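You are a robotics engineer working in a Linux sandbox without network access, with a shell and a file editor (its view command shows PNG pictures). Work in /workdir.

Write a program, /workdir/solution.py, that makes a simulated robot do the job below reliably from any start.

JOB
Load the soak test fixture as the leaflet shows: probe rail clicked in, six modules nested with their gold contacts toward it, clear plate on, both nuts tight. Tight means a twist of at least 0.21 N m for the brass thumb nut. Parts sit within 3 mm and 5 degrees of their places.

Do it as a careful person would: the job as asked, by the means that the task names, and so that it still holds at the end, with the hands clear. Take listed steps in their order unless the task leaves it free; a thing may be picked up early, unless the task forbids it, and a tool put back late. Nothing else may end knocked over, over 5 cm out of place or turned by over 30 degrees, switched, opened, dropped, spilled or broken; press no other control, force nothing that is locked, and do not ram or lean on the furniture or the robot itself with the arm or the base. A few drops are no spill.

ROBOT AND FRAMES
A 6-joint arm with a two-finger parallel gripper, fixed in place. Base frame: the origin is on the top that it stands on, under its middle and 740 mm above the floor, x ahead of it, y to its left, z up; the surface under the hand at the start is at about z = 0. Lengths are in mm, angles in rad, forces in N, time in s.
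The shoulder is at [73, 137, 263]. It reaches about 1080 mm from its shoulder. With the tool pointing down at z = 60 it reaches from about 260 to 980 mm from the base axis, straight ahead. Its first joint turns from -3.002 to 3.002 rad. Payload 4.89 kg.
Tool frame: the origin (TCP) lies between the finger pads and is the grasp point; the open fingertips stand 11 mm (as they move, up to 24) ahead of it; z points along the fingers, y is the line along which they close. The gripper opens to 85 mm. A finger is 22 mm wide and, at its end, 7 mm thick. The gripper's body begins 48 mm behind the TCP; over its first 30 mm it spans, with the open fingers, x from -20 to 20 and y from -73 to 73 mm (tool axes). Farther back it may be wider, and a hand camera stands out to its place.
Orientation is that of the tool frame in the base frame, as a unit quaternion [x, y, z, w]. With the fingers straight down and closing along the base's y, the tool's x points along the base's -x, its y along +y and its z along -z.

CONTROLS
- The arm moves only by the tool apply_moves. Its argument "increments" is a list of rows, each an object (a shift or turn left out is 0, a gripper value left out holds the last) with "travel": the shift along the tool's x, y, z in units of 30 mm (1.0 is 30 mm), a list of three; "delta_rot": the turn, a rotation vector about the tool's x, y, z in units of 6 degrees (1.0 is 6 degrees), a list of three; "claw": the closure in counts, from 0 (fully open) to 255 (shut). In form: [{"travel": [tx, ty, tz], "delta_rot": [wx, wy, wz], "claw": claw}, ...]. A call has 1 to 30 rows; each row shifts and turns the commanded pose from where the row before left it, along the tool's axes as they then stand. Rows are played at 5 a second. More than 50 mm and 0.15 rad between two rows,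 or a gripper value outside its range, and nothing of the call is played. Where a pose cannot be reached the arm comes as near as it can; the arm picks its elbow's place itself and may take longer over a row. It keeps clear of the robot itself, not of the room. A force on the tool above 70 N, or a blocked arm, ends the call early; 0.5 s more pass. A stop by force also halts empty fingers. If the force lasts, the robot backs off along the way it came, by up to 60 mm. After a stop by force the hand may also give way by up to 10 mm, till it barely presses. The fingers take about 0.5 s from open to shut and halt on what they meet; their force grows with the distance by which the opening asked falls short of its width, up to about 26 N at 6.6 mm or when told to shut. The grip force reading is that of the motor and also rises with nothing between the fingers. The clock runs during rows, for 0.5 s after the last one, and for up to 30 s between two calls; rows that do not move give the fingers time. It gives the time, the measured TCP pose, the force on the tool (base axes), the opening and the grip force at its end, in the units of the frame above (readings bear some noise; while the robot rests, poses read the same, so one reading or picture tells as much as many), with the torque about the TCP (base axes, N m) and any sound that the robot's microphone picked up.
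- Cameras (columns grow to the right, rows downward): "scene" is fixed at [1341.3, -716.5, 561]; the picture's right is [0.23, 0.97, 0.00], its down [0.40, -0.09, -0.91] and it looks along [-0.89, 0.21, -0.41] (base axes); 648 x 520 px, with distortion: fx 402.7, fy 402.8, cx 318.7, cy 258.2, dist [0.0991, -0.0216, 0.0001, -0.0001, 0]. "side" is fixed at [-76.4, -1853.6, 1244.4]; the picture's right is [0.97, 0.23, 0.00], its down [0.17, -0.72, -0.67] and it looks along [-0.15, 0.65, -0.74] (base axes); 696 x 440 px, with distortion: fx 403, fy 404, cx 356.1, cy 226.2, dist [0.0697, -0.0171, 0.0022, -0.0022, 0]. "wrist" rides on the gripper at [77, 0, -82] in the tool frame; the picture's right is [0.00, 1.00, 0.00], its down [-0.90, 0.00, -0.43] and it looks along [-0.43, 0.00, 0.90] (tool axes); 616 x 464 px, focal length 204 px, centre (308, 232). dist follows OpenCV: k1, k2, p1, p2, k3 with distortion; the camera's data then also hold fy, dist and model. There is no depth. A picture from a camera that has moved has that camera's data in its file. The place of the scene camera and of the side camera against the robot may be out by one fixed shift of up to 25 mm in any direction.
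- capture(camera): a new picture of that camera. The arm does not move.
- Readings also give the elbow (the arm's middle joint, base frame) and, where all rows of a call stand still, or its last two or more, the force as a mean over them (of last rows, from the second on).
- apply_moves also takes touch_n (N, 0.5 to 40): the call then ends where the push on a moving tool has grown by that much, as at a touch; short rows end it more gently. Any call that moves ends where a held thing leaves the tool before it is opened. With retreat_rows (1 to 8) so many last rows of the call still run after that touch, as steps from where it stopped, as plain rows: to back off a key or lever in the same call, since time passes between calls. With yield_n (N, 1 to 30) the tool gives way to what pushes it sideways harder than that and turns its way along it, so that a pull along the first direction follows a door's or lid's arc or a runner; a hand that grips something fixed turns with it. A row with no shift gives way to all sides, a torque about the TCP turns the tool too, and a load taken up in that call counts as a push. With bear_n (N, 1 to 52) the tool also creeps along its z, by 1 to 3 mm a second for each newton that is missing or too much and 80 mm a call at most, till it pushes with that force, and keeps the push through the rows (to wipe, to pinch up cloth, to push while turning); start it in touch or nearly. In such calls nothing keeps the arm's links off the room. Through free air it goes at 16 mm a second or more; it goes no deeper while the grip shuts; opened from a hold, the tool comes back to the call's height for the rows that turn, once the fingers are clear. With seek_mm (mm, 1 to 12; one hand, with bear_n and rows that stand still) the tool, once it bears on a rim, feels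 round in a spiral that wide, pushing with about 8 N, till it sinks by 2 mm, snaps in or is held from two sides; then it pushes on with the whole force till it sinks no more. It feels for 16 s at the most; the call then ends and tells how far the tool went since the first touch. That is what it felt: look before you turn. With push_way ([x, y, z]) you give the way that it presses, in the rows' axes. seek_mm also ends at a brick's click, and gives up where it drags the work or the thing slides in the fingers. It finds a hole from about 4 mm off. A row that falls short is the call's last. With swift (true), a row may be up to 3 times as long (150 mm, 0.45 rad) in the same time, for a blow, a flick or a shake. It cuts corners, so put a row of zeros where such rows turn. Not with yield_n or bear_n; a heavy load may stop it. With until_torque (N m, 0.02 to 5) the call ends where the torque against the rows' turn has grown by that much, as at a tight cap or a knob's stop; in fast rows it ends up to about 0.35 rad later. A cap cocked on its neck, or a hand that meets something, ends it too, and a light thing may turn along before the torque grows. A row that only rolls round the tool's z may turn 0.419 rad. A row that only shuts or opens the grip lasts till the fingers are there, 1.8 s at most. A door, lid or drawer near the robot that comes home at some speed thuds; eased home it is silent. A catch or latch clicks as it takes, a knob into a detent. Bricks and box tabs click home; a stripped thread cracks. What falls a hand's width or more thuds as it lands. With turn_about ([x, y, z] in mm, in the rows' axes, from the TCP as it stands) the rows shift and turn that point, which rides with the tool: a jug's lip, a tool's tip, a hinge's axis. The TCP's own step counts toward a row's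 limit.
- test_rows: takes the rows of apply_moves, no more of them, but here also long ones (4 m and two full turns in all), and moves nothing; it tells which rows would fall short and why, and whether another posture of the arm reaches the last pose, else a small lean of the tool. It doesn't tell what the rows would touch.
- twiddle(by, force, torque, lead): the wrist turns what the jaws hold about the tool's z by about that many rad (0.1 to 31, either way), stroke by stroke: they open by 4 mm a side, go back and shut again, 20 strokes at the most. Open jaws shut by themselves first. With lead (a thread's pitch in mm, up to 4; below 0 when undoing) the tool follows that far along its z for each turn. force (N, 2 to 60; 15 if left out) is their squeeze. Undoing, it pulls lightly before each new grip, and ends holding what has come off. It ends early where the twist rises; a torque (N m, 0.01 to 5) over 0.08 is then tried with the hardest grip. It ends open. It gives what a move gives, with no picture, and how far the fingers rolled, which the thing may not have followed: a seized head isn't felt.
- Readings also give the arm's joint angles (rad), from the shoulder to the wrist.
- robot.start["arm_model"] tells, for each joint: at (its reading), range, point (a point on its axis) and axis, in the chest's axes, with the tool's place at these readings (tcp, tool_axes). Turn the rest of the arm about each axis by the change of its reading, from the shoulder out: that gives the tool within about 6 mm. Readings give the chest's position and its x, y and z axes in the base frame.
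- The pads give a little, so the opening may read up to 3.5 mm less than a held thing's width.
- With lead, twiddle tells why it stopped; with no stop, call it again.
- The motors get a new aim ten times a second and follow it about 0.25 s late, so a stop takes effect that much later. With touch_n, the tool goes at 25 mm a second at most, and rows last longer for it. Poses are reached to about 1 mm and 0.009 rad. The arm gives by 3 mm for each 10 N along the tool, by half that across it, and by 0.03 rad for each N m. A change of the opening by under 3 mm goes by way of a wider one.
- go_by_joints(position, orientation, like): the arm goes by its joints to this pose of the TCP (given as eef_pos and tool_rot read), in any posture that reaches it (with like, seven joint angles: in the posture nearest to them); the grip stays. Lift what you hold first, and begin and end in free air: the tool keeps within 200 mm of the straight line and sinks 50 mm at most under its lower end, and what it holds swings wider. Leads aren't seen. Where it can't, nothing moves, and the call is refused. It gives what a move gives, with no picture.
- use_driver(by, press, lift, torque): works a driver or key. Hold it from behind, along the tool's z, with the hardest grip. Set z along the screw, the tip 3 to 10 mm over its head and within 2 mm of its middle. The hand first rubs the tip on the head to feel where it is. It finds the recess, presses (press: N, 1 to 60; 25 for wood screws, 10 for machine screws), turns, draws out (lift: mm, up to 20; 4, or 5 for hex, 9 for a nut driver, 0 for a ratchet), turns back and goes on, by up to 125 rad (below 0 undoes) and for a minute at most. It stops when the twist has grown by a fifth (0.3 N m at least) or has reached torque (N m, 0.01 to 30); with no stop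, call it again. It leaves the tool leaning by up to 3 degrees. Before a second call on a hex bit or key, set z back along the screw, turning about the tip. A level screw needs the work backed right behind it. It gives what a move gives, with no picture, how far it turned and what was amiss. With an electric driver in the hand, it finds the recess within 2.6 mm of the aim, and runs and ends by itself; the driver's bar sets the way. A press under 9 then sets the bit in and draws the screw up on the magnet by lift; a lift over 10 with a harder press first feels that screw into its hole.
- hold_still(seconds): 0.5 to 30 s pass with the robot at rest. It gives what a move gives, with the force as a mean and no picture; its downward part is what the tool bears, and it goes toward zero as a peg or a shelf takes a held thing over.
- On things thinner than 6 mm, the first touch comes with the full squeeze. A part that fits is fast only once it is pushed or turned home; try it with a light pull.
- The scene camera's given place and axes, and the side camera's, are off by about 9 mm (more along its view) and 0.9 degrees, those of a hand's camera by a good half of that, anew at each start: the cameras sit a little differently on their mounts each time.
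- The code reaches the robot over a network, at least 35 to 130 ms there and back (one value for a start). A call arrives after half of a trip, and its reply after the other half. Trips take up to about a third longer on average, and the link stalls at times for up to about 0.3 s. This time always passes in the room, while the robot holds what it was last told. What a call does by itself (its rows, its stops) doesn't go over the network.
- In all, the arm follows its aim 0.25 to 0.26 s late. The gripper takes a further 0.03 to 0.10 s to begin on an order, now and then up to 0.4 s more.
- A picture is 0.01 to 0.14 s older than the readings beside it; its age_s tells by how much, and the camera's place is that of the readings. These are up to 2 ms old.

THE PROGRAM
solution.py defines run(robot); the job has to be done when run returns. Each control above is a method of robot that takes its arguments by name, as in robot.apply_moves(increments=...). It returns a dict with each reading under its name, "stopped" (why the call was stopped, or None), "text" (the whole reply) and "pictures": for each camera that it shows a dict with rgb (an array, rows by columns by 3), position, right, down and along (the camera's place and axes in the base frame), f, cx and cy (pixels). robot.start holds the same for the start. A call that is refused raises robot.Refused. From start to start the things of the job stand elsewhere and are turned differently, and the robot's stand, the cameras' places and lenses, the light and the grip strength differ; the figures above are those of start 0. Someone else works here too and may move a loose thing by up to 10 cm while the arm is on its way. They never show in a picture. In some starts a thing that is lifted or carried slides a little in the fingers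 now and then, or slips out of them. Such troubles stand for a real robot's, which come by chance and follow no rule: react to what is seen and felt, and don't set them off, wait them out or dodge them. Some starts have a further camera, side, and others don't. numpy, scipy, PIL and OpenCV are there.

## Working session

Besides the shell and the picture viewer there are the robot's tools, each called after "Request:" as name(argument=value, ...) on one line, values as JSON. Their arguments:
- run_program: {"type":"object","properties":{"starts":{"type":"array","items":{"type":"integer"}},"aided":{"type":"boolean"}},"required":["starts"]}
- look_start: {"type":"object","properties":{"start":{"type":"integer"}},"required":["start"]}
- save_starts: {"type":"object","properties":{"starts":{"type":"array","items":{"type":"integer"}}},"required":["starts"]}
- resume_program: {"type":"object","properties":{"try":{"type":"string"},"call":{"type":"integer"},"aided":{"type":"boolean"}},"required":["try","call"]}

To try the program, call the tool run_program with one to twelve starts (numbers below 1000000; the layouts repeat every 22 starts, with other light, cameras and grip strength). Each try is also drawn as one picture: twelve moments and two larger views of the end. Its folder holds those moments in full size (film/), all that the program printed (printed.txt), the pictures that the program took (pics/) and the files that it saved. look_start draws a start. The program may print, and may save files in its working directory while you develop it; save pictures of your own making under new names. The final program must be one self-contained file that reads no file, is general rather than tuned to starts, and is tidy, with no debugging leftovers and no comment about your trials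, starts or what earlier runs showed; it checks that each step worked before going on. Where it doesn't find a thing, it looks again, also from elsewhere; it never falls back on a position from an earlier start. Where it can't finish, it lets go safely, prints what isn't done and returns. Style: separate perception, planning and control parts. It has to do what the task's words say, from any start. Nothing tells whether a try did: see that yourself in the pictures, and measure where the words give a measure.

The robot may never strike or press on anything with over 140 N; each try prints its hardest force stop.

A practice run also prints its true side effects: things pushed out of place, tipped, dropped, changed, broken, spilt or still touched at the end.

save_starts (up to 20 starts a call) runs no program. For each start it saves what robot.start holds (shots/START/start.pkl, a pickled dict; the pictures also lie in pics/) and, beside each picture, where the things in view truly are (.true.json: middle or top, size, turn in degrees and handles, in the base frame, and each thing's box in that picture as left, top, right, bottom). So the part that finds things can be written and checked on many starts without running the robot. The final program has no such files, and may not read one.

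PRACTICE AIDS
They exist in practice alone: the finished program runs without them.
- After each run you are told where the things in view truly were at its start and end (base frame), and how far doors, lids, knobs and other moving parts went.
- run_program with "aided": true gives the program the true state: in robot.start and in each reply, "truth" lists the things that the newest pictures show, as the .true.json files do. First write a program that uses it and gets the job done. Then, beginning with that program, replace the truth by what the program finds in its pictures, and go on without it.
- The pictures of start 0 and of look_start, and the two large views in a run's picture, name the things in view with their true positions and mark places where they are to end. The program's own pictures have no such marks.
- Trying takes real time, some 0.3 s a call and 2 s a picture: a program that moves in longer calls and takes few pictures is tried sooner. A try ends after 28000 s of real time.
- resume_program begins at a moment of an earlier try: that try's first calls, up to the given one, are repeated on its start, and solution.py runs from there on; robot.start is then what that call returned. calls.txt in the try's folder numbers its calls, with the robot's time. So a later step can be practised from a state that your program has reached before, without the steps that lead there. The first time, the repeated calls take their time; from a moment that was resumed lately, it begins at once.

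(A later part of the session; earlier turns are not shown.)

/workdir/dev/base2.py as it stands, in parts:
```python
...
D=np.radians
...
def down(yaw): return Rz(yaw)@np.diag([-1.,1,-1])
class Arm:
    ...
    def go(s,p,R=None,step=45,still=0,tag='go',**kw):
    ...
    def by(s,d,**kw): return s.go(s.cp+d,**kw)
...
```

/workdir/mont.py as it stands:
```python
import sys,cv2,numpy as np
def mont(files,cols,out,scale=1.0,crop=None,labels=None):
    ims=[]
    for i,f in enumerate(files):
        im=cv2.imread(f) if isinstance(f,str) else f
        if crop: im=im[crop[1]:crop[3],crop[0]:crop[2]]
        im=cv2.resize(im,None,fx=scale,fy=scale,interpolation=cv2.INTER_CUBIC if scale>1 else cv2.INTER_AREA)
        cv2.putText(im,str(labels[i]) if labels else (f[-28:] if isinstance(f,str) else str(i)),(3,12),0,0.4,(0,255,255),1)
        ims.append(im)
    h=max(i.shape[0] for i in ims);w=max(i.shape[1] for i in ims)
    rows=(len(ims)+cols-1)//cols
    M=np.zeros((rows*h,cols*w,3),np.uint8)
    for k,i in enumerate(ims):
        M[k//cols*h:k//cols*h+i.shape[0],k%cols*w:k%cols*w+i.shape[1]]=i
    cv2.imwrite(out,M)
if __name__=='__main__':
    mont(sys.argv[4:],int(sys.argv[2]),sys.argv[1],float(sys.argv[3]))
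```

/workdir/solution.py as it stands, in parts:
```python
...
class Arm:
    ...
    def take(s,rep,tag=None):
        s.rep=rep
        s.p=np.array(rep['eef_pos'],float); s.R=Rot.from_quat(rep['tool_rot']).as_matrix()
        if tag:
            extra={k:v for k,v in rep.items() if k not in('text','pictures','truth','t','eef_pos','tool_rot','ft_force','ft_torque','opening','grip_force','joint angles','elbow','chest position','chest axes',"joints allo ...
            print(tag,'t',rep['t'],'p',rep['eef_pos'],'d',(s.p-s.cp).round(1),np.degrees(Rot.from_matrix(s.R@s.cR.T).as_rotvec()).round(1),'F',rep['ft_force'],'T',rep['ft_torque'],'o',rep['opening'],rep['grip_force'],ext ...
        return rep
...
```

View /workdir/tmp/a.png

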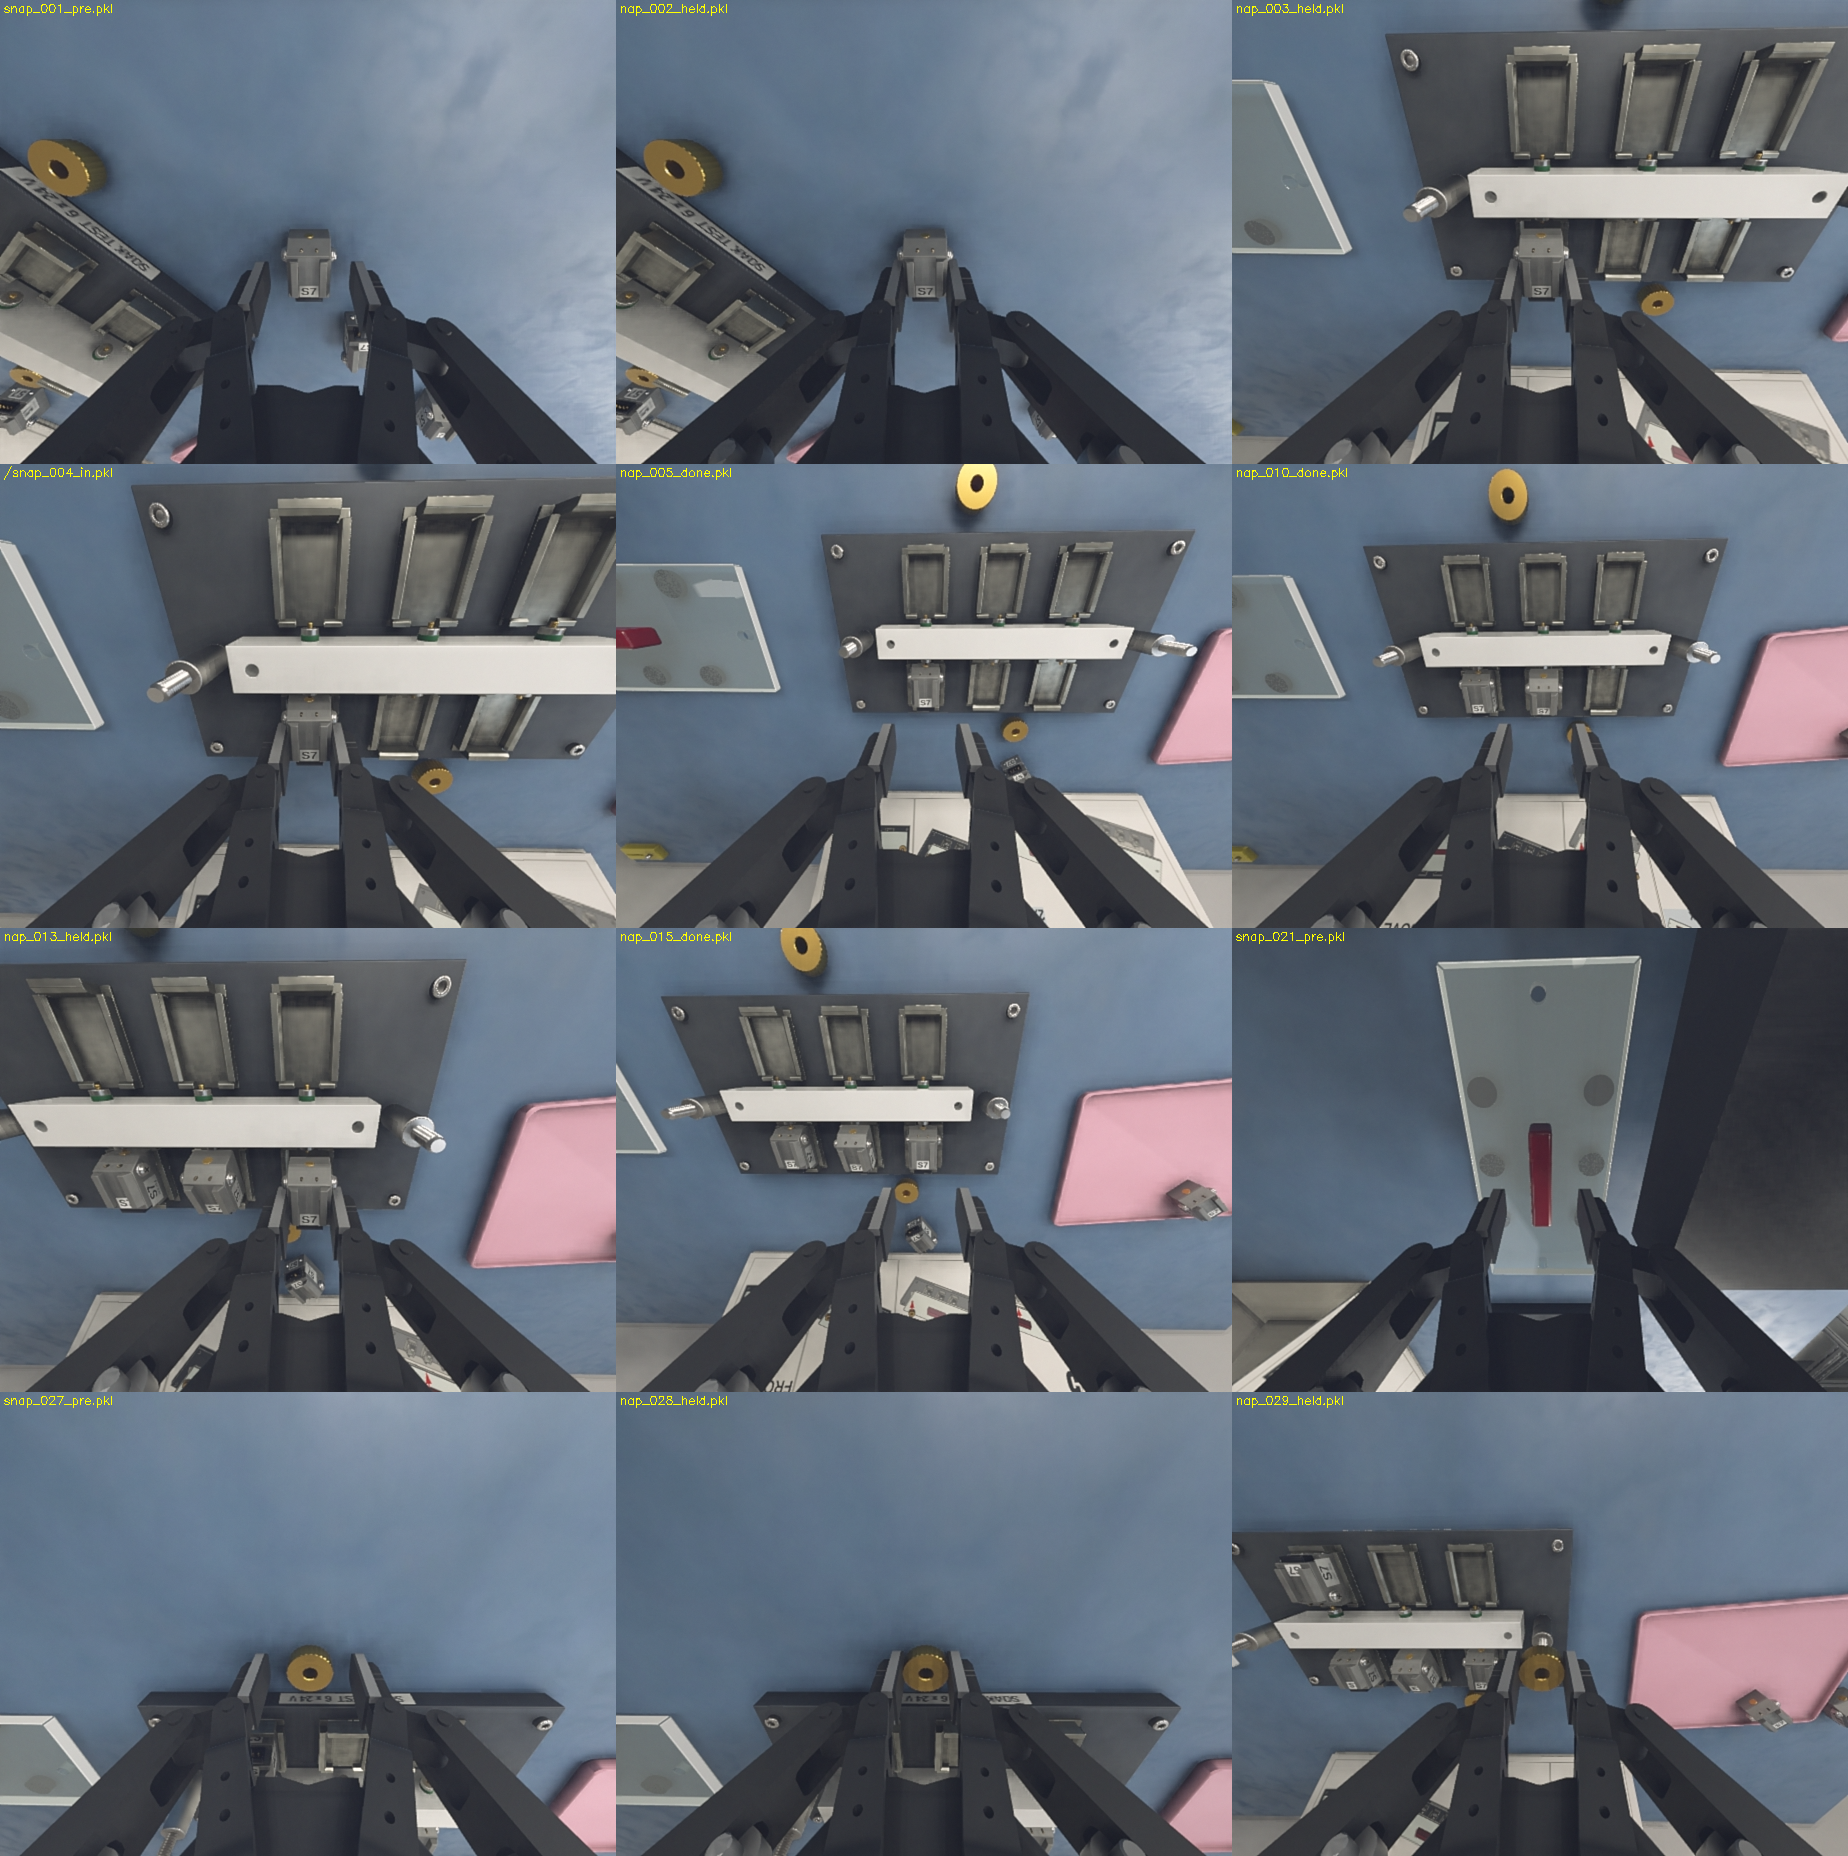

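```bash
cd /workdir; ls runs/011_start1/pics | head; cat runs/011_start1/pics/$(ls runs/011_start1/pics | grep json | head -3 | tail -1); du -sh runs/* ; df -h . | tail -1; head -60 runs/009_start1/printed.txt | cut -c1-220
```

```text
107_wrist.json
107_wrist.png
109_wrist.json
109_wrist.png
120_wrist.json
120_wrist.png
123_wrist.json
123_wrist.png
129_wrist.json
129_wrist.png
{"position": [420.5, -247.0, 146.2], "right": [1.0, 0.0044, -0.0034], "down": [0.0054, -0.9029, 0.4299], "along": [-0.0012, -0.43, -0.9029], "f": 204.3, "cx": 308.0, "cy": 232.0, "age_s": 0.122}22M	runs/003_start1
20M	runs/004_start1
1.3M	runs/005_start1
40M	runs/006_start1
41M	runs/007_start1
27M	runs/008_start1
26M	runs/009_start1
13M	runs/010_start1
38M	runs/011_start1
4.8M	runs/012_start1
/dev/vda        252G  1.7G   80G   3% /
```

```bash
cd /workdir; cp dev/base2.py solution.py; cat >> solution.py <<'E'
def run(robot):
    a=Arm(robot)
    def show(t):
        print(t,(a.p-a.cp).round(1),np.degrees(Rot.from_matrix(a.R@a.cR.T).as_rotvec()).round(2),a.p,np.round(a.rep['joint angles'],3),a.rep['tool_rot'])
    p=np.array([480,-275,150.]); a.go(p,down(0),still=2,tag=None); show('0')
    for i in range(3): a.by([0,0,0],tag=None); show('still')
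    for i in range(14): a.by([.25,0,0],still=1,tag=None); show('x')
    for i in range(14): a.go(a.cp,down(D(.1*(i+1))),still=1,tag=None); show('yaw')
    for i in range(14): a.by([0,0,-1],still=1,tag=None); show('z')
    for i in range(6):
        a.by([0,0,20],tag=None); a.by([0,0,-20],still=1,tag=None); show('rep')
    for i in range(6):
        a.by([0,0,-3],step=1,touch_n=5,tag=None); show('touch')
E
```

```text
(no output)
```

Request:
run_program(starts=[1])

```text
start 1: the program ran to its end; ended at 62 s after 64 calls; force stops 0; side effects: none; picture: runs/013_start1/film.png
truly, at the start (base frame, mm): silver sensor module middle [844.0, -385.0, 18.0], turned -128.0 degrees; silver sensor module middle [660.0, -118.0, 14.0], turned 54.0 degrees; silver sensor module middle [791.0, -116.0, 14.0], turned -135.0 degrees; silver sensor module middle [580.0, -107.0, 14.0], turned -128.0 degrees; silver sensor module middle [941.0, -386.0, 14.0], turned -140.0 degrees; silver sensor module middle [537.0, -444.0, 14.0], turned 33.0 degrees; clear hold-down plate middle [135.0, -271.0, 19.0], turned 179.0 degrees; white probe rail middle [307.0, -394.0, 13.0], turned -14.0 degrees; brass thumb nut middle [456.0, -170.0, 7.0], turned 27.0 degrees; brass thumb nut middle [520.0, -377.0, 7.0], turned 117.0 degrees; leaflet middle [505.0, -583.0, 133.0], turned 180.0 degrees
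truly, at the end (base frame, mm): silver sensor module middle [844.0, -385.0, 18.0], turned -128.0 degrees; silver sensor module middle [660.0, -118.0, 14.0], turned 54.0 degrees; silver sensor module middle [791.0, -116.0, 14.0], turned -135.0 degrees; silver sensor module middle [580.0, -107.0, 14.0], turned -128.0 degrees; silver sensor module middle [941.0, -386.0, 14.0], turned -140.0 degrees; silver sensor module middle [537.0, -444.0, 14.0], turned 33.0 degrees; clear hold-down plate middle [135.0, -271.0, 19.0], turned 179.0 degrees; white probe rail middle [307.0, -394.0, 13.0], turned -14.0 degrees; brass thumb nut middle [456.0, -170.0, 7.0], turned 27.0 degrees; brass thumb nut middle [520.0, -377.0, 7.0], turned 117.0 degrees; leaflet middle [505.0, -583.0, 133.0], turned 180.0 degrees; pink antistatic tray middle [803.0, -339.0, 5.0], turned -175.0 degrees
] [-0.01, 1.0, 0.0, 0.0]
z [-1.9  0.2  0.6] [ 0.    0.   -0.25] [ 481.6 -274.8  141.6] [-0.846  0.283  0.     2.112  2.395  1.571 -0.866] [-0.01, 1.0, 0.0, 0.0]
z [-1.6  0.2  0.4] [ 0.    0.   -0.25] [ 481.9 -274.8  140.4] [-0.846  0.284  0.     2.112  2.398  1.571 -0.866] [-0.01, 1.0, 0.0, 0.0]
z [-1.7  0.3  0.3] [ 0.    0.   -0.25] [ 481.8 -274.7  139.3] [-0.846  0.288  0.     2.114  2.402  1.571 -0.866] [-0.01, 1.0, 0.0, 0.0]
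z [-1.5  0.2  0. ] [ 0.    0.   -0.25] [ 482.  -274.8  138. ] [-0.846  0.29   0.     2.114  2.405  1.571 -0.866] [-0.01, 1.0, 0.0, 0.0]
z [-0.5  0.5 -0.2] [ 0.    0.   -0.25] [ 483.  -274.5  136.8] [-0.845  0.293  0.     2.114  2.407  1.571 -0.864] [-0.01, 1.0, 0.0, 0.0]
z [-0.6  0.5 -0.2] [ 0.    0.   -0.25] [ 482.9 -274.5  135.8] [-0.845  0.297  0.     2.114  2.41   1.571 -0.864] [-0.01, 1.0, 0.0, 0.0]
rep [-1.6  0.3 -0.6] [ 0.    0.   -0.25] [ 481.9 -274.7  135.4] [-0.846  0.295  0.     2.115  2.412  1.571 -0.866] [-0.01, 1.0, 0.0, 0.0]
rep [0.1 0.2 0.3] [ 0.    0.   -0.25] [ 483.6 -274.8  136.3] [-0.843  0.297  0.     2.11   2.409  1.571 -0.862] [-0.01, 1.0, 0.0, 0.0]
rep [0.1 0.6 1. ] [ 0.    0.   -0.25] [ 483.6 -274.4  137. ] [-0.843  0.295  0.     2.112  2.407  1.571 -0.862] [-0.01, 1.0, 0.0, 0.0]
rep [-1.   0.1 -0.6] [ 0.    0.   -0.25] [ 482.5 -274.9  135.4] [-0.846  0.297  0.     2.114  2.41   1.571 -0.866] [-0.01, 1.0, 0.0, 0.0]
rep [-1.  0.  0.] [ 0.    0.   -0.25] [ 482.5 -275.   136. ] [-0.846  0.295  0.     2.114  2.409  1.571 -0.866] [-0.01, 1.0, 0.0, 0.0]
rep [-1.6 -0.1  1.9] [ 0.    0.   -0.25] [ 481.9 -275.1  137.9] [-0.846  0.291  0.     2.114  2.405  1.571 -0.866] [-0.01, 1.0, 0.0, 0.0]
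touch [-0.5  0.2  0.7] [ 0.    0.   -0.25] [ 483.  -274.8  133.7] [-0.845  0.3    0.     2.115  2.416  1.571 -0.864] [-0.01, 1.0, 0.0, 0.0]
touch [-0.7  0.2  0.2] [ 0.    0.   -0.25] [ 482.8 -274.8  130.2] [-0.845  0.309  0.     2.117  2.426  1.571 -0.864] [-0.01, 1.0, 0.0, 0.0]
touch [-0.7  0.1  0.4] [ 0.    0.   -0.25] [ 482.8 -274.9  127.4] [-0.845  0.314  0.     2.121  2.435  1.571 -0.864] [-0.01, 1.0, 0.0, 0.0]
touch [-1.2  0.2  0.6] [ 0.    0.   -0.25] [ 482.3 -274.8  124.6] [-0.846  0.319  0.     2.122  2.442  1.571 -0.866] [-0.01, 1.0, 0.0, 0.0]
touch [-1.2  0.   0. ] [ 0.    0.   -0.25] [ 482.3 -275.   121. ] [-0.846  0.326  0.     2.126  2.452  1.571 -0.866] [-0.01, 1.0, 0.0, 0.0]
touch [ 0.  -0.2 -0.1] [ 0.    0.   -0.25] [ 483.5 -275.2  117.9] [-0.845  0.335  0.     2.124  2.461  1.571 -0.864] [-0.01, 1.0, 0.0, 0.0]
```

```bash
cd /workdir; cat runs/013_start1/printed.txt
```

```text
0 [-0.5 -0.4  0.9] [0.   0.   0.11] [ 479.5 -275.4  150.9] [-0.852  0.262  0.     2.107  2.368  1.571 -0.852] [-0.001, 1.0, 0.0, 0.0]
still [-0.6 -0.5  0.9] [0.   0.   0.11] [ 479.4 -275.5  150.9] [-0.852  0.262  0.     2.107  2.368  1.571 -0.853] [-0.001, 1.0, 0.0, 0.0]
still [-0.6 -0.5  0.9] [0.   0.   0.11] [ 479.4 -275.5  150.9] [-0.852  0.262  0.     2.107  2.368  1.571 -0.853] [-0.001, 1.0, 0.0, 0.0]
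still [-0.6 -0.5  0.9] [0.   0.   0.11] [ 479.4 -275.5  150.9] [-0.852  0.262  0.     2.107  2.368  1.571 -0.853] [-0.001, 1.0, 0.0, 0.0]
x [ 0.1 -0.3  0.9] [0.   0.   0.11] [ 480.4 -275.3  150.9] [-0.85   0.264  0.     2.105  2.368  1.571 -0.85 ] [-0.001, 1.0, 0.0, 0.0]
x [-0.1 -0.3  1. ] [0.   0.   0.11] [ 480.4 -275.3  151. ] [-0.85   0.264  0.     2.105  2.368  1.571 -0.85 ] [-0.001, 1.0, 0.0, 0.0]
x [-0.4 -0.3  1. ] [0.   0.   0.11] [ 480.4 -275.3  151. ] [-0.85   0.264  0.     2.105  2.368  1.571 -0.85 ] [-0.001, 1.0, 0.0, 0.0]
x [-0.5 -0.3  0.4] [0.   0.   0.11] [ 480.5 -275.3  150.4] [-0.85   0.264  0.     2.105  2.37   1.571 -0.85 ] [-0.001, 1.0, 0.0, 0.0]
x [-0.9 -0.4  0.4] [0.   0.   0.11] [ 480.4 -275.4  150.4] [-0.85   0.264  0.     2.105  2.37   1.571 -0.85 ] [-0.001, 1.0, 0.0, 0.0]
x [-1.1 -0.3  0.4] [0.   0.   0.11] [ 480.4 -275.3  150.4] [-0.85   0.264  0.     2.105  2.37   1.571 -0.85 ] [-0.001, 1.0, 0.0, 0.0]
x [-0.2 -0.1  0.4] [0.   0.   0.11] [ 481.5 -275.1  150.4] [-0.848  0.265  0.     2.103  2.368  1.571 -0.848] [-0.001, 1.0, 0.0, 0.0]
x [-0.2 -0.8 -0.2] [0.   0.   0.11] [ 481.8 -275.8  149.8] [-0.848  0.267  0.     2.103  2.37   1.571 -0.85 ] [-0.001, 1.0, 0.0, 0.0]
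x [-0.4 -0.8 -0.2] [0.   0.   0.11] [ 481.8 -275.8  149.8] [-0.848  0.267  0.     2.103  2.37   1.571 -0.85 ] [-0.001, 1.0, 0.0, 0.0]
x [-0.7 -0.7 -0.2] [0.   0.   0.11] [ 481.8 -275.7  149.8] [-0.848  0.267  0.     2.103  2.37   1.571 -0.85 ] [-0.001, 1.0, 0.0, 0.0]
x [-0.9 -0.8 -0.2] [0.   0.   0.11] [ 481.8 -275.8  149.8] [-0.848  0.267  0.     2.103  2.37   1.571 -0.85 ] [-0.001, 1.0, 0.0, 0.0]
x [-0.3 -0.6 -0.3] [0.   0.   0.11] [ 482.7 -275.6  149.7] [-0.846  0.269  0.     2.101  2.37   1.571 -0.848] [-0.001, 1.0, 0.0, 0.0]
x [-0.6 -0.6 -0.3] [0.   0.   0.11] [ 482.7 -275.6  149.7] [-0.846  0.269  0.     2.101  2.37   1.571 -0.848] [-0.001, 1.0, 0.0, 0.0]
x [-0.8 -0.6 -0.3] [0.   0.   0.11] [ 482.7 -275.6  149.7] [-0.846  0.269  0.     2.101  2.37   1.571 -0.848] [-0.001, 1.0, 0.0, 0.0]
yaw [-1.   0.1  0.5] [0.   0.   0.01] [ 482.5 -274.9  150.5] [-0.845  0.267  0.     2.101  2.368  1.571 -0.846] [-0.001, 1.0, 0.0, 0.0]
yaw [-1.   0.1  0.5] [ 0.    0.   -0.09] [ 482.5 -274.9  150.5] [-0.845  0.267  0.     2.101  2.368  1.571 -0.846] [-0.001, 1.0, 0.0, 0.0]
yaw [-1.   0.1  0.5] [ 0.    0.   -0.19] [ 482.5 -274.9  150.5] [-0.845  0.267  0.     2.101  2.368  1.571 -0.846] [-0.001, 1.0, 0.0, 0.0]
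yaw [-0.9  0.1 -0.7] [ 0.    0.   -0.29] [ 482.6 -274.9  149.3] [-0.845  0.269  0.     2.103  2.372  1.571 -0.846] [-0.001, 1.0, 0.0, 0.0]
yaw [-0.9  0.1 -0.7] [0.   0.   0.07] [ 482.6 -274.9  149.3] [-0.845  0.269  0.     2.103  2.372  1.571 -0.855] [-0.005, 1.0, 0.0, 0.0]
yaw [-0.9  0.1 -0.7] [ 0.    0.   -0.03] [ 482.6 -274.9  149.3] [-0.845  0.269  0.     2.103  2.372  1.571 -0.855] [-0.005, 1.0, 0.0, 0.0]
yaw [-0.9  0.1 -0.7] [ 0.    0.   -0.13] [ 482.6 -274.9  149.3] [-0.845  0.269  0.     2.103  2.372  1.571 -0.855] [-0.005, 1.0, 0.0, 0.0]
yaw [-0.9  0.1 -0.7] [ 0.    0.   -0.23] [ 482.6 -274.9  149.3] [-0.845  0.269  0.     2.103  2.372  1.571 -0.855] [-0.005, 1.0, 0.0, 0.0]
yaw [-0.7 -0.5 -0.7] [ 0.    0.   -0.33] [ 482.8 -275.5  149.3] [-0.846  0.271  0.     2.101  2.372  1.571 -0.857] [-0.005, 1.0, 0.0, 0.0]
yaw [-0.7 -0.5 -0.7] [0.   0.   0.15] [ 482.8 -275.5  149.3] [-0.846  0.271  0.     2.101  2.372  1.571 -0.866] [-0.01, 1.0, 0.0, 0.0]
yaw [-0.7 -0.5 -0.7] [0.   0.   0.05] [ 482.8 -275.5  149.3] [-0.846  0.271  0.     2.101  2.372  1.571 -0.866] [-0.01, 1.0, 0.0, 0.0]
yaw [-0.6 -0.5 -0.7] [ 0.    0.   -0.05] [ 482.9 -275.5  149.3] [-0.846  0.271  0.     2.101  2.372  1.571 -0.866] [-0.01, 1.0, 0.0, 0.0]
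yaw [-0.8 -0.6  0.1] [ 0.    0.   -0.15] [ 482.7 -275.6  150.1] [-0.846  0.269  0.     2.1    2.368  1.571 -0.866] [-0.01, 1.0, 0.0, 0.0]
yaw [-0.8 -0.6  0.1] [ 0.    0.   -0.25] [ 482.7 -275.6  150.1] [-0.846  0.269  0.     2.1    2.368  1.571 -0.866] [-0.01, 1.0, 0.0, 0.0]
z [-0.6 -0.6  0.2] [ 0.    0.   -0.25] [ 482.9 -275.6  149.2] [-0.846  0.271  0.     2.101  2.372  1.571 -0.866] [-0.01, 1.0, 0.0, 0.0]
z [-0.7  0.5  0.2] [ 0.    0.   -0.25] [ 482.8 -274.5  148.2] [-0.845  0.271  0.     2.103  2.375  1.571 -0.864] [-0.01, 1.0, 0.0, 0.0]
z [-0.7  0.5 -0.3] [ 0.    0.   -0.25] [ 482.8 -274.5  146.7] [-0.845  0.274  0.     2.105  2.379  1.571 -0.864] [-0.01, 1.0, 0.0, 0.0]
z [-1.   0.5 -0.4] [ 0.    0.   -0.25] [ 482.5 -274.5  145.6] [-0.845  0.276  0.     2.107  2.382  1.571 -0.864] [-0.01, 1.0, 0.0, 0.0]
z [-1.   0.5  0.6] [ 0.    0.   -0.25] [ 482.5 -274.5  145.6] [-0.845  0.276  0.     2.107  2.382  1.571 -0.864] [-0.01, 1.0, 0.0, 0.0]
z [-0.6 -0.5  0.5] [ 0.    0.   -0.25] [ 482.9 -275.5  144.5] [-0.846  0.279  0.     2.105  2.384  1.571 -0.866] [-0.01, 1.0, 0.0, 0.0]
z [-0.8 -0.6  0.6] [ 0.    0.   -0.25] [ 482.7 -275.6  143.6] [-0.846  0.281  0.     2.105  2.388  1.571 -0.864] [-0.01, 1.0, 0.0, 0.0]
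z [-0.7  0.6  0.6] [ 0.    0.   -0.25] [ 482.8 -274.4  142.6] [-0.845  0.283  0.     2.108  2.391  1.571 -0.864] [-0.01, 1.0, 0.0, 0.0]
z [-1.9  0.2  0.6] [ 0.    0.   -0.25] [ 481.6 -274.8  141.6] [-0.846  0.283  0.     2.112  2.395  1.571 -0.866] [-0.01, 1.0, 0.0, 0.0]
z [-1.6  0.2  0.4] [ 0.    0.   -0.25] [ 481.9 -274.8  140.4] [-0.846  0.284  0.     2.112  2.398  1.571 -0.866] [-0.01, 1.0, 0.0, 0.0]
z [-1.7  0.3  0.3] [ 0.    0.   -0.25] [ 481.8 -274.7  139.3] [-0.846  0.288  0.     2.114  2.402  1.571 -0.866] [-0.01, 1.0, 0.0, 0.0]
z [-1.5  0.2  0. ] [ 0.    0.   -0.25] [ 482.  -274.8  138. ] [-0.846  0.29   0.     2.114  2.405  1.571 -0.866] [-0.01, 1.0, 0.0, 0.0]
z [-0.5  0.5 -0.2] [ 0.    0.   -0.25] [ 483.  -274.5  136.8] [-0.845  0.293  0.     2.114  2.407  1.571 -0.864] [-0.01, 1.0, 0.0, 0.0]
z [-0.6  0.5 -0.2] [ 0.    0.   -0.25] [ 482.9 -274.5  135.8] [-0.845  0.297  0.     2.114  2.41   1.571 -0.864] [-0.01, 1.0, 0.0, 0.0]
rep [-1.6  0.3 -0.6] [ 0.    0.   -0.25] [ 481.9 -274.7  135.4] [-0.846  0.295  0.     2.115  2.412  1.571 -0.866] [-0.01, 1.0, 0.0, 0.0]
rep [0.1 0.2 0.3] [ 0.    0.   -0.25] [ 483.6 -274.8  136.3] [-0.843  0.297  0.     2.11   2.409  1.571 -0.862] [-0.01, 1.0, 0.0, 0.0]
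rep [0.1 0.6 1. ] [ 0.    0.   -0.25] [ 483.6 -274.4  137. ] [-0.843  0.295  0.     2.112  2.407  1.571 -0.862] [-0.01, 1.0, 0.0, 0.0]
rep [-1.   0.1 -0.6] [ 0.    0.   -0.25] [ 482.5 -274.9  135.4] [-0.846  0.297  0.     2.114  2.41   1.571 -0.866] [-0.01, 1.0, 0.0, 0.0]
rep [-1.  0.  0.] [ 0.    0.   -0.25] [ 482.5 -275.   136. ] [-0.846  0.295  0.     2.114  2.409  1.571 -0.866] [-0.01, 1.0, 0.0, 0.0]
rep [-1.6 -0.1  1.9] [ 0.    0.   -0.25] [ 481.9 -275.1  137.9] [-0.846  0.291  0.     2.114  2.405  1.571 -0.866] [-0.01, 1.0, 0.0, 0.0]
touch [-0.5  0.2  0.7] [ 0.    0.   -0.25] [ 483.  -274.8  133.7] [-0.845  0.3    0.     2.115  2.416  1.571 -0.864] [-0.01, 1.0, 0.0, 0.0]
touch [-0.7  0.2  0.2] [ 0.    0.   -0.25] [ 482.8 -274.8  130.2] [-0.845  0.309  0.     2.117  2.426  1.571 -0.864] [-0.01, 1.0, 0.0, 0.0]
touch [-0.7  0.1  0.4] [ 0.    0.   -0.25] [ 482.8 -274.9  127.4] [-0.845  0.314  0.     2.121  2.435  1.571 -0.864] [-0.01, 1.0, 0.0, 0.0]
touch [-1.2  0.2  0.6] [ 0.    0.   -0.25] [ 482.3 -274.8  124.6] [-0.846  0.319  0.     2.122  2.442  1.571 -0.866] [-0.01, 1.0, 0.0, 0.0]
touch [-1.2  0.   0. ] [ 0.    0.   -0.25] [ 482.3 -275.   121. ] [-0.846  0.326  0.     2.126  2.452  1.571 -0.866] [-0.01, 1.0, 0.0, 0.0]
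touch [ 0.  -0.2 -0.1] [ 0.    0.   -0.25] [ 483.5 -275.2  117.9] [-0.845  0.335  0.     2.124  2.461  1.571 -0.864] [-0.01, 1.0, 0.0, 0.0]
```

```bash
mkdir -p /workdir/src; cd /workdir; cat > src/a_geometry.py <<'E'
import cv2
import numpy as np
from scipy import ndimage
from scipy.optimize import least_squares
from scipy.spatial import ConvexHull

# =====================================================================================
# Geometry (mm and rad; poses are 4 x 4 matrices)
# =====================================================================================

UP = np.array([0.0, 0.0, 1.0])
FINGERS_DOWN = np.diag([-1.0, 1.0, -1.0])


def rotation(vector):
    return cv2.Rodrigues(np.asarray(vector, float))[0]


def rotation_vector(matrix):
    return cv2.Rodrigues(np.ascontiguousarray(matrix[:3, :3]))[0].ravel()


def quaternion_matrix(quaternion):
    axis, w = np.array(quaternion[:3], float), quaternion[3]
    size = np.linalg.norm(axis)
    return rotation(axis * 2 * np.arctan2(size, w) / max(size, 1e-12))


def nearest_rotation(matrix):
    u, _, v = np.linalg.svd(np.asarray(matrix, float))
    return u @ v


def pose(place=(0, 0, 0), yaw=0.0, axes=None):
    result = np.eye(4)
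    result[:3, :3] = rotation(UP * yaw) @ (np.eye(3) if axes is None else axes)
    result[:3, 3] = place
    return result


def tool_pose(place, yaw, pitch=0.0):
    """Fingers down, then pitched about the line along which they close."""
    return pose(place, yaw, rotation([0, pitch, 0]) @ FINGERS_DOWN)


def shifted(frame, offset):
    result = frame.copy()
    result[:3, 3] += offset
    return result


def transform(frame, points):
    return np.asarray(points, float) @ frame[:3, :3].T + frame[:3, 3]


def inverse(frame):
    return pose(-frame[:3, :3].T @ frame[:3, 3], axes=frame[:3, :3].T)


def yaw_of(frame):
    """The turn about the vertical that is left when the frame's tilt is taken out."""
    return np.arctan2(frame[1, 0] - frame[0, 1], frame[0, 0] + frame[1, 1])


def tilt_of(frame):
    return np.arccos(np.clip(frame[2, 2], -1, 1))


def wrap(angle, period=2 * np.pi):
    return (angle + period / 2) % period - period / 2


def heading(angle):
    return np.array([np.cos(angle), np.sin(angle), 0.0])


def flat_distance(a, b):
    return float(np.hypot(a[0] - b[0], a[1] - b[1]))

E
cat > src/k_kin.py <<'E'

class Kinematics:
    """The arm's joints as screw axes, taken from the robot's own arm model."""

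    def __init__(self, start):
        model = start["arm_model"]
        chest = pose(start["chest position"], axes=nearest_rotation(np.transpose(start["chest axes"])))
        self.used = [i for i, axis in enumerate(model["axis"]) if np.linalg.norm(axis) > 0.5]
        self.home = np.array(model["at"])[self.used]
        self.limits = np.array(model["range"])[self.used]
        self.points = transform(chest, model["point"])[self.used]
        axes = np.array(model["axis"])[self.used] @ chest[:3, :3].T
        self.axes = axes / np.linalg.norm(axes, axis=1, keepdims=True)
        self.tool = chest @ pose(model["tcp"], axes=nearest_rotation(np.transpose(model["tool_axes"])))
        self.centre = self.points[0] * [1, 1, 0]

    def forward(self, joints):
        """The tool's pose, and a point on and the direction of each joint's axis."""
        motion, points, axes = np.eye(4), np.zeros((6, 3)), np.zeros((6, 3))
        for i in range(6):
            points[i] = motion[:3, :3] @ self.points[i] + motion[:3, 3]
            axes[i] = motion[:3, :3] @ self.axes[i]
            step = np.eye(4)
            step[:3, :3] = rotation(axes[i] * (joints[i] - self.home[i]))
            step[:3, 3] = points[i] - step[:3, :3] @ points[i]
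            motion = step @ motion
        return motion @ self.tool, points, axes

    def solve(self, target, seed):
        """The joint angles near the seed that give this pose, or None."""
        joints = np.array(seed, float)
        for _ in range(30):
            tool, points, axes = self.forward(joints)
            error = np.r_[target[:3, 3] - tool[:3, 3], 300 * rotation_vector(target[:3, :3] @ tool[:3, :3].T)]
            if np.linalg.norm(error) < 0.5:
                return joints
            jacobian = np.r_[np.cross(axes, tool[:3, 3] - points).T, 300 * axes.T]
            step = np.linalg.solve(jacobian.T @ jacobian + 25 * np.eye(6), jacobian.T @ error)
            joints += step * min(1.0, 0.4 / np.abs(step).max())
        return None

    def within_limits(self, joints):
        margin = np.array([0.1, 0.1, 0.16, 0.1, 0.1, 0.07])
        return bool(np.all(joints > self.limits[:, 0] + margin) and np.all(joints < self.limits[:, 1] - margin))

    def azimuth(self, place):
        return np.arctan2(place[1] - self.centre[1], place[0] - self.centre[0])

    def radius(self, place):
        return flat_distance(place, self.centre)

    def posture(self, target):
        """Joint angles for this pose in the arm's starting posture, or None if it is out of reach."""
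        swing = wrap(self.azimuth(target[:3, 3]) - self.azimuth(self.tool[:3, 3]))
        seed = self.home.copy()
        seed[0] += swing
        seed[5] += wrap(swing - tool_yaw(target) + tool_yaw(self.tool))
        joints = self.solve(target, seed)
        if joints is None:
            return None
        joints[5] = wrap(joints[5])
        return joints if self.within_limits(joints) else None


def tool_yaw(tool):
    return yaw_of(tool[:3, :3] @ FINGERS_DOWN)


def tool_lean(tool):
    """The tool's tilt as a rotation vector in its own yawed frame."""
    return rotation_vector(rotation(-UP * tool_yaw(tool)) @ tool[:3, :3] @ FINGERS_DOWN)


def glide(start, end, yaw_change=None, step=45.0, turn=0.13):
    """Poses from start (left out) to end, in steps that one row may take."""
    if yaw_change is None:
        yaw_change = wrap(tool_yaw(end) - tool_yaw(start))
    shift = end[:3, 3] - start[:3, 3]
    yaw, lean = tool_yaw(start), tool_lean(start)
    lean_change = tool_lean(end) - lean
    angle = np.hypot(yaw_change, np.linalg.norm(lean_change))
    count = int(max(1, np.ceil(np.linalg.norm(shift) / step), np.ceil(angle / turn)))
    return [pose(start[:3, 3] + s * shift, yaw + s * yaw_change, rotation(lean + s * lean_change) @ FINGERS_DOWN)
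            for s in np.arange(1, count + 1) / count]


def rows_along(start, poses):
    """The rows of apply_moves that lead through these poses."""
    rows = []
    for before, after in zip([start] + poses, poses):
        step = inverse(before) @ after
        rows.append({"travel": (step[:3, 3] / 30).tolist(),
                     "delta_rot": (rotation_vector(step) / np.radians(6)).tolist()})
    return rows

E
cat > dev/collect.py <<'E'
import pickle
class Arm0:
    def __init__(s,robot):
        s.r=robot; s.K=Kinematics(robot.start); s.read(robot.start); s.aim=s.tool.copy(); s.log=[]; s.truth=[]; s.note(robot.start)
    def note(s,rep):
        for t in rep.get('truth',[]):
            if not any(t['name']==u['name'] and flat_distance(t['centre'],u['centre'])<3 for u in s.truth): s.truth.append(t)
    def read(s,rep):
        s.rep=rep; s.tool=pose(rep['eef_pos'],axes=quaternion_matrix(rep['tool_rot'])); s.q=np.array(rep['joint angles'])[s.K.used]
    def play(s,poses,**kw):
        rows=rows_along(s.aim,poses)+[{}]
        for i in range(0,len(rows),30):
            s.read(s.r.apply_moves(increments=rows[i:i+30],**kw))
            if s.rep['stopped'] or 'out of reach' in s.rep['text']:
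                print('STOP',s.rep['text'][-300:]); s.aim=s.tool.copy(); return False
        s.aim=poses[-1]; return True
    def go(s,T):
        q=s.K.posture(T)
        if q is None: return False
        dy=wrap(tool_yaw(T)-tool_yaw(s.aim)); want=(q[0]-s.q[0])-(q[5]-s.q[5]); dy+=2*np.pi*round((want-dy)/2/np.pi)
        P=glide(s.aim,T,dy)
        k=int(np.ceil(len(P)/28)); sub=P[::-1][::k][::-1]
        if 'every row' not in s.r.test_rows(increments=rows_along(s.aim,sub))['text']: return False
        return s.play(P)
    def snap(s,tag,**kw):
        rep=s.r.capture(camera='wrist'); s.note(rep); p=dict(rep['pictures']['wrist'])
        p['png']=cv2.imencode('.png',p.pop('rgb'))[1]
        s.log.append(dict(tag=tag,pic=p,tool=s.tool,opening=s.rep['opening'],**kw))
def run(robot):
    a=Arm0(robot); K=a.K
    p=a.tool[:3,3].copy(); p[2]=460; q1=a.q[0]
    a.go(shifted(a.aim,p-a.aim[:3,3]))
    for d in (-135,-45,45,135):
        if a.go(tool_pose(p,q1+np.radians(d))): a.snap('high')
    parts=[t for t in a.truth if any(w in t['name'] for w in('module','nut','rail','plate'))]
    print(len(parts))
    parts.sort(key=lambda t:K.azimuth(t['centre']))
    rng=np.random.default_rng(0)
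    for t in parts:
        c=np.array(t['centre']); big='rail' in t['name'] or 'plate' in t['name']
        h=190 if big else 115
        cur=tool_yaw(a.aim); n=0; done=[]
        for d in (0,60,-60,120,-120,180,30,-30,90,-90,150,-150):
            y=cur+np.radians(d)
            if any(abs(wrap(y-u))<1.0 for u in done): continue
            for off in (77,30,120,170):
                T=tool_pose([*(c+off*heading(y))[:2],h+40*(off>100)],y)
                if T[1,3]<-470 and 250<T[0,3]<800: continue
                if K.posture(T) is None: continue
                L=[u for u in a.truth if u['name']=='leaflet']
                if L:
                    l=transform(inverse(pose(L[0]['centre'],np.radians(L[0]['yaw']))),T[:3,3])
                    if abs(l[0])<330 and l[1]>-110: continue
                if a.go(T): a.snap('near',truth=t); done.append(y); break
            if len(done)>=2: break
    pickle.dump(dict(log=a.log,truth=a.truth,start={k:v for k,v in robot.start.items() if k!='pictures'}),open('data.pkl','wb'))
E
cat src/a_geometry.py src/k_kin.py dev/collect.py > solution.py
```

```text
(no output)
```

Request:
run_program(starts=[29,41], aided=true)

```text
start 29: the program ran to its end; ended at 80 s after 86 calls; force stops 0; side effects: none; picture: runs/014_start29/film.png
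truly, at the start (base frame, mm): silver sensor module middle [781.0, 12.0, 18.0], turned 126.0 degrees; silver sensor module middle [922.0, -38.0, 14.0], turned 68.0 degrees; silver sensor module middle [673.0, 188.0, 14.0], turned -69.0 degrees; silver sensor module middle [757.0, -114.0, 14.0], turned 119.0 degrees; silver sensor module middle [563.0, 346.0, 14.0], turned 83.0 degrees; silver sensor module middle [758.0, 185.0, 14.0], turned 114.0 degrees; clear hold-down plate middle [227.0, 240.0, 19.0], turned -164.0 degrees; white probe rail middle [186.0, -99.0, 13.0], turned -97.0 degrees; brass thumb nut middle [588.0, -25.0, 7.0], turned 65.0 degrees; brass thumb nut middle [776.0, 257.0, 7.0], turned 80.0 degrees
truly, at the end (base frame, mm): silver sensor module middle [781.0, 12.0, 18.0], turned 126.0 degrees; silver sensor module middle [922.0, -38.0, 14.0], turned 68.0 degrees; silver sensor module middle [673.0, 188.0, 14.0], turned -69.0 degrees; silver sensor module middle [757.0, -114.0, 14.0], turned 119.0 degrees; silver sensor module middle [563.0, 346.0, 14.0], turned 83.0 degrees; silver sensor module middle [758.0, 185.0, 14.0], turned 114.0 degrees; clear hold-down plate middle [227.0, 240.0, 19.0], turned -164.0 degrees; white probe rail middle [186.0, -99.0, 13.0], turned -97.0 degrees; brass thumb nut middle [588.0, -25.0, 7.0], turned 65.0 degrees; brass thumb nut middle [776.0, 257.0, 7.0], turned 80.0 degrees
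10

start 41: the program ran to its end; ended at 76 s after 74 calls; force stops 0; side effects: none; picture: runs/014_start41/film.png
truly, at the start (base frame, mm): silver sensor module middle [407.0, -566.0, 14.0], turned 179.0 degrees; silver sensor module middle [767.0, -575.0, 14.0], turned 133.0 degrees; silver sensor module middle [607.0, -175.0, 14.0], turned 163.0 degrees; silver sensor module middle [322.0, -335.0, 14.0], turned -58.0 degrees; silver sensor module middle [635.0, -250.0, 14.0], turned 40.0 degrees; silver sensor module middle [701.0, -357.0, 14.0], turned 112.0 degrees; clear hold-down plate middle [330.0, 34.0, 19.0], turned 167.0 degrees; white probe rail middle [213.0, -90.0, 13.0], turned 127.0 degrees; brass thumb nut middle [283.0, -286.0, 7.0], turned 111.0 degrees; brass thumb nut middle [549.0, -215.0, 7.0], turned -70.0 degrees; leaflet middle [151.0, -412.0, 133.0], turned 136.0 degrees; pink antistatic tray middle [590.0, -491.0, 5.0], turned 135.0 degrees
truly, at the end (base frame, mm): silver sensor module middle [407.0, -566.0, 14.0], turned 179.0 degrees; silver sensor module middle [767.0, -575.0, 14.0], turned 133.0 degrees; silver sensor module middle [607.0, -175.0, 14.0], turned 163.0 degrees; silver sensor module middle [322.0, -335.0, 14.0], turned -58.0 degrees; silver sensor module middle [635.0, -250.0, 14.0], turned 40.0 degrees; silver sensor module middle [701.0, -357.0, 14.0], turned 112.0 degrees; clear hold-down plate middle [330.0, 34.0, 19.0], turned 167.0 degrees; white probe rail middle [213.0, -90.0, 13.0], turned 127.0 degrees; brass thumb nut middle [283.0, -286.0, 7.0], turned 111.0 degrees; brass thumb nut middle [549.0, -215.0, 7.0], turned -70.0 degrees; leaflet middle [151.0, -412.0,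 133.0], turned 136.0 degrees
10
```

```bash
cd /workdir; cat > dev/data.py <<'E'
import pickle,glob,cv2,numpy as np,sys
sys.path.insert(0,'/workdir')
from mont import mont
def load(f):
    d=pickle.load(open(f,'rb'))
    for e in d['log']:
        e['pic']['rgb']=cv2.imdecode(e['pic'].pop('png'),1)
    return d
def bgr(e): return np.ascontiguousarray(e['pic']['rgb'][...,::-1])
E
python - <<'E'
import sys; sys.path.insert(0,'/workdir/dev')
from data import *
ims=[]
for s in (29,41):
    d=load(f'/workdir/runs/014_start{s}/data.pkl'); print([(e['tag'],e.get('truth',{}).get('name','')[-5:]) for e in d['log']])
    ims+=[bgr(e) for e in d['log'] if e['tag']=='high' or 'rail' in e['truth']['name']]
mont(ims,3,'/workdir/tmp/a.png')
E
```

```text
[('high', ''), ('high', ''), ('high', ''), ('high', ''), ('near', ' rail'), ('near', ' rail'), ('near', 'odule'), ('near', 'odule'), ('near', 'b nut'), ('near', 'b nut'), ('near', 'odule'), ('near', 'odule'), ('near', 'odule'), ('near', 'odule'), ('near', 'odule'), ('near', 'odule'), ('near', 'odule'), ('near', 'odule'), ('near', 'b nut'), ('near', 'b nut'), ('near', 'odule'), ('near', 'odule'), ('near', 'plate'), ('near', 'plate')]
[('high', ''), ('high', ''), ('high', ''), ('high', ''), ('near', 'odule'), ('near', 'b nut'), ('near', 'b nut'), ('near', 'odule'), ('near', 'odule'), ('near', 'odule'), ('near', 'odule'), ('near', ' rail'), ('near', ' rail'), ('near', 'odule'), ('near', 'odule'), ('near', 'b nut'), ('near', 'b nut'), ('near', 'odule'), ('near', 'odule'), ('near', 'odule'), ('near', 'odule'), ('near', 'plate'), ('near', 'plate')]
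```

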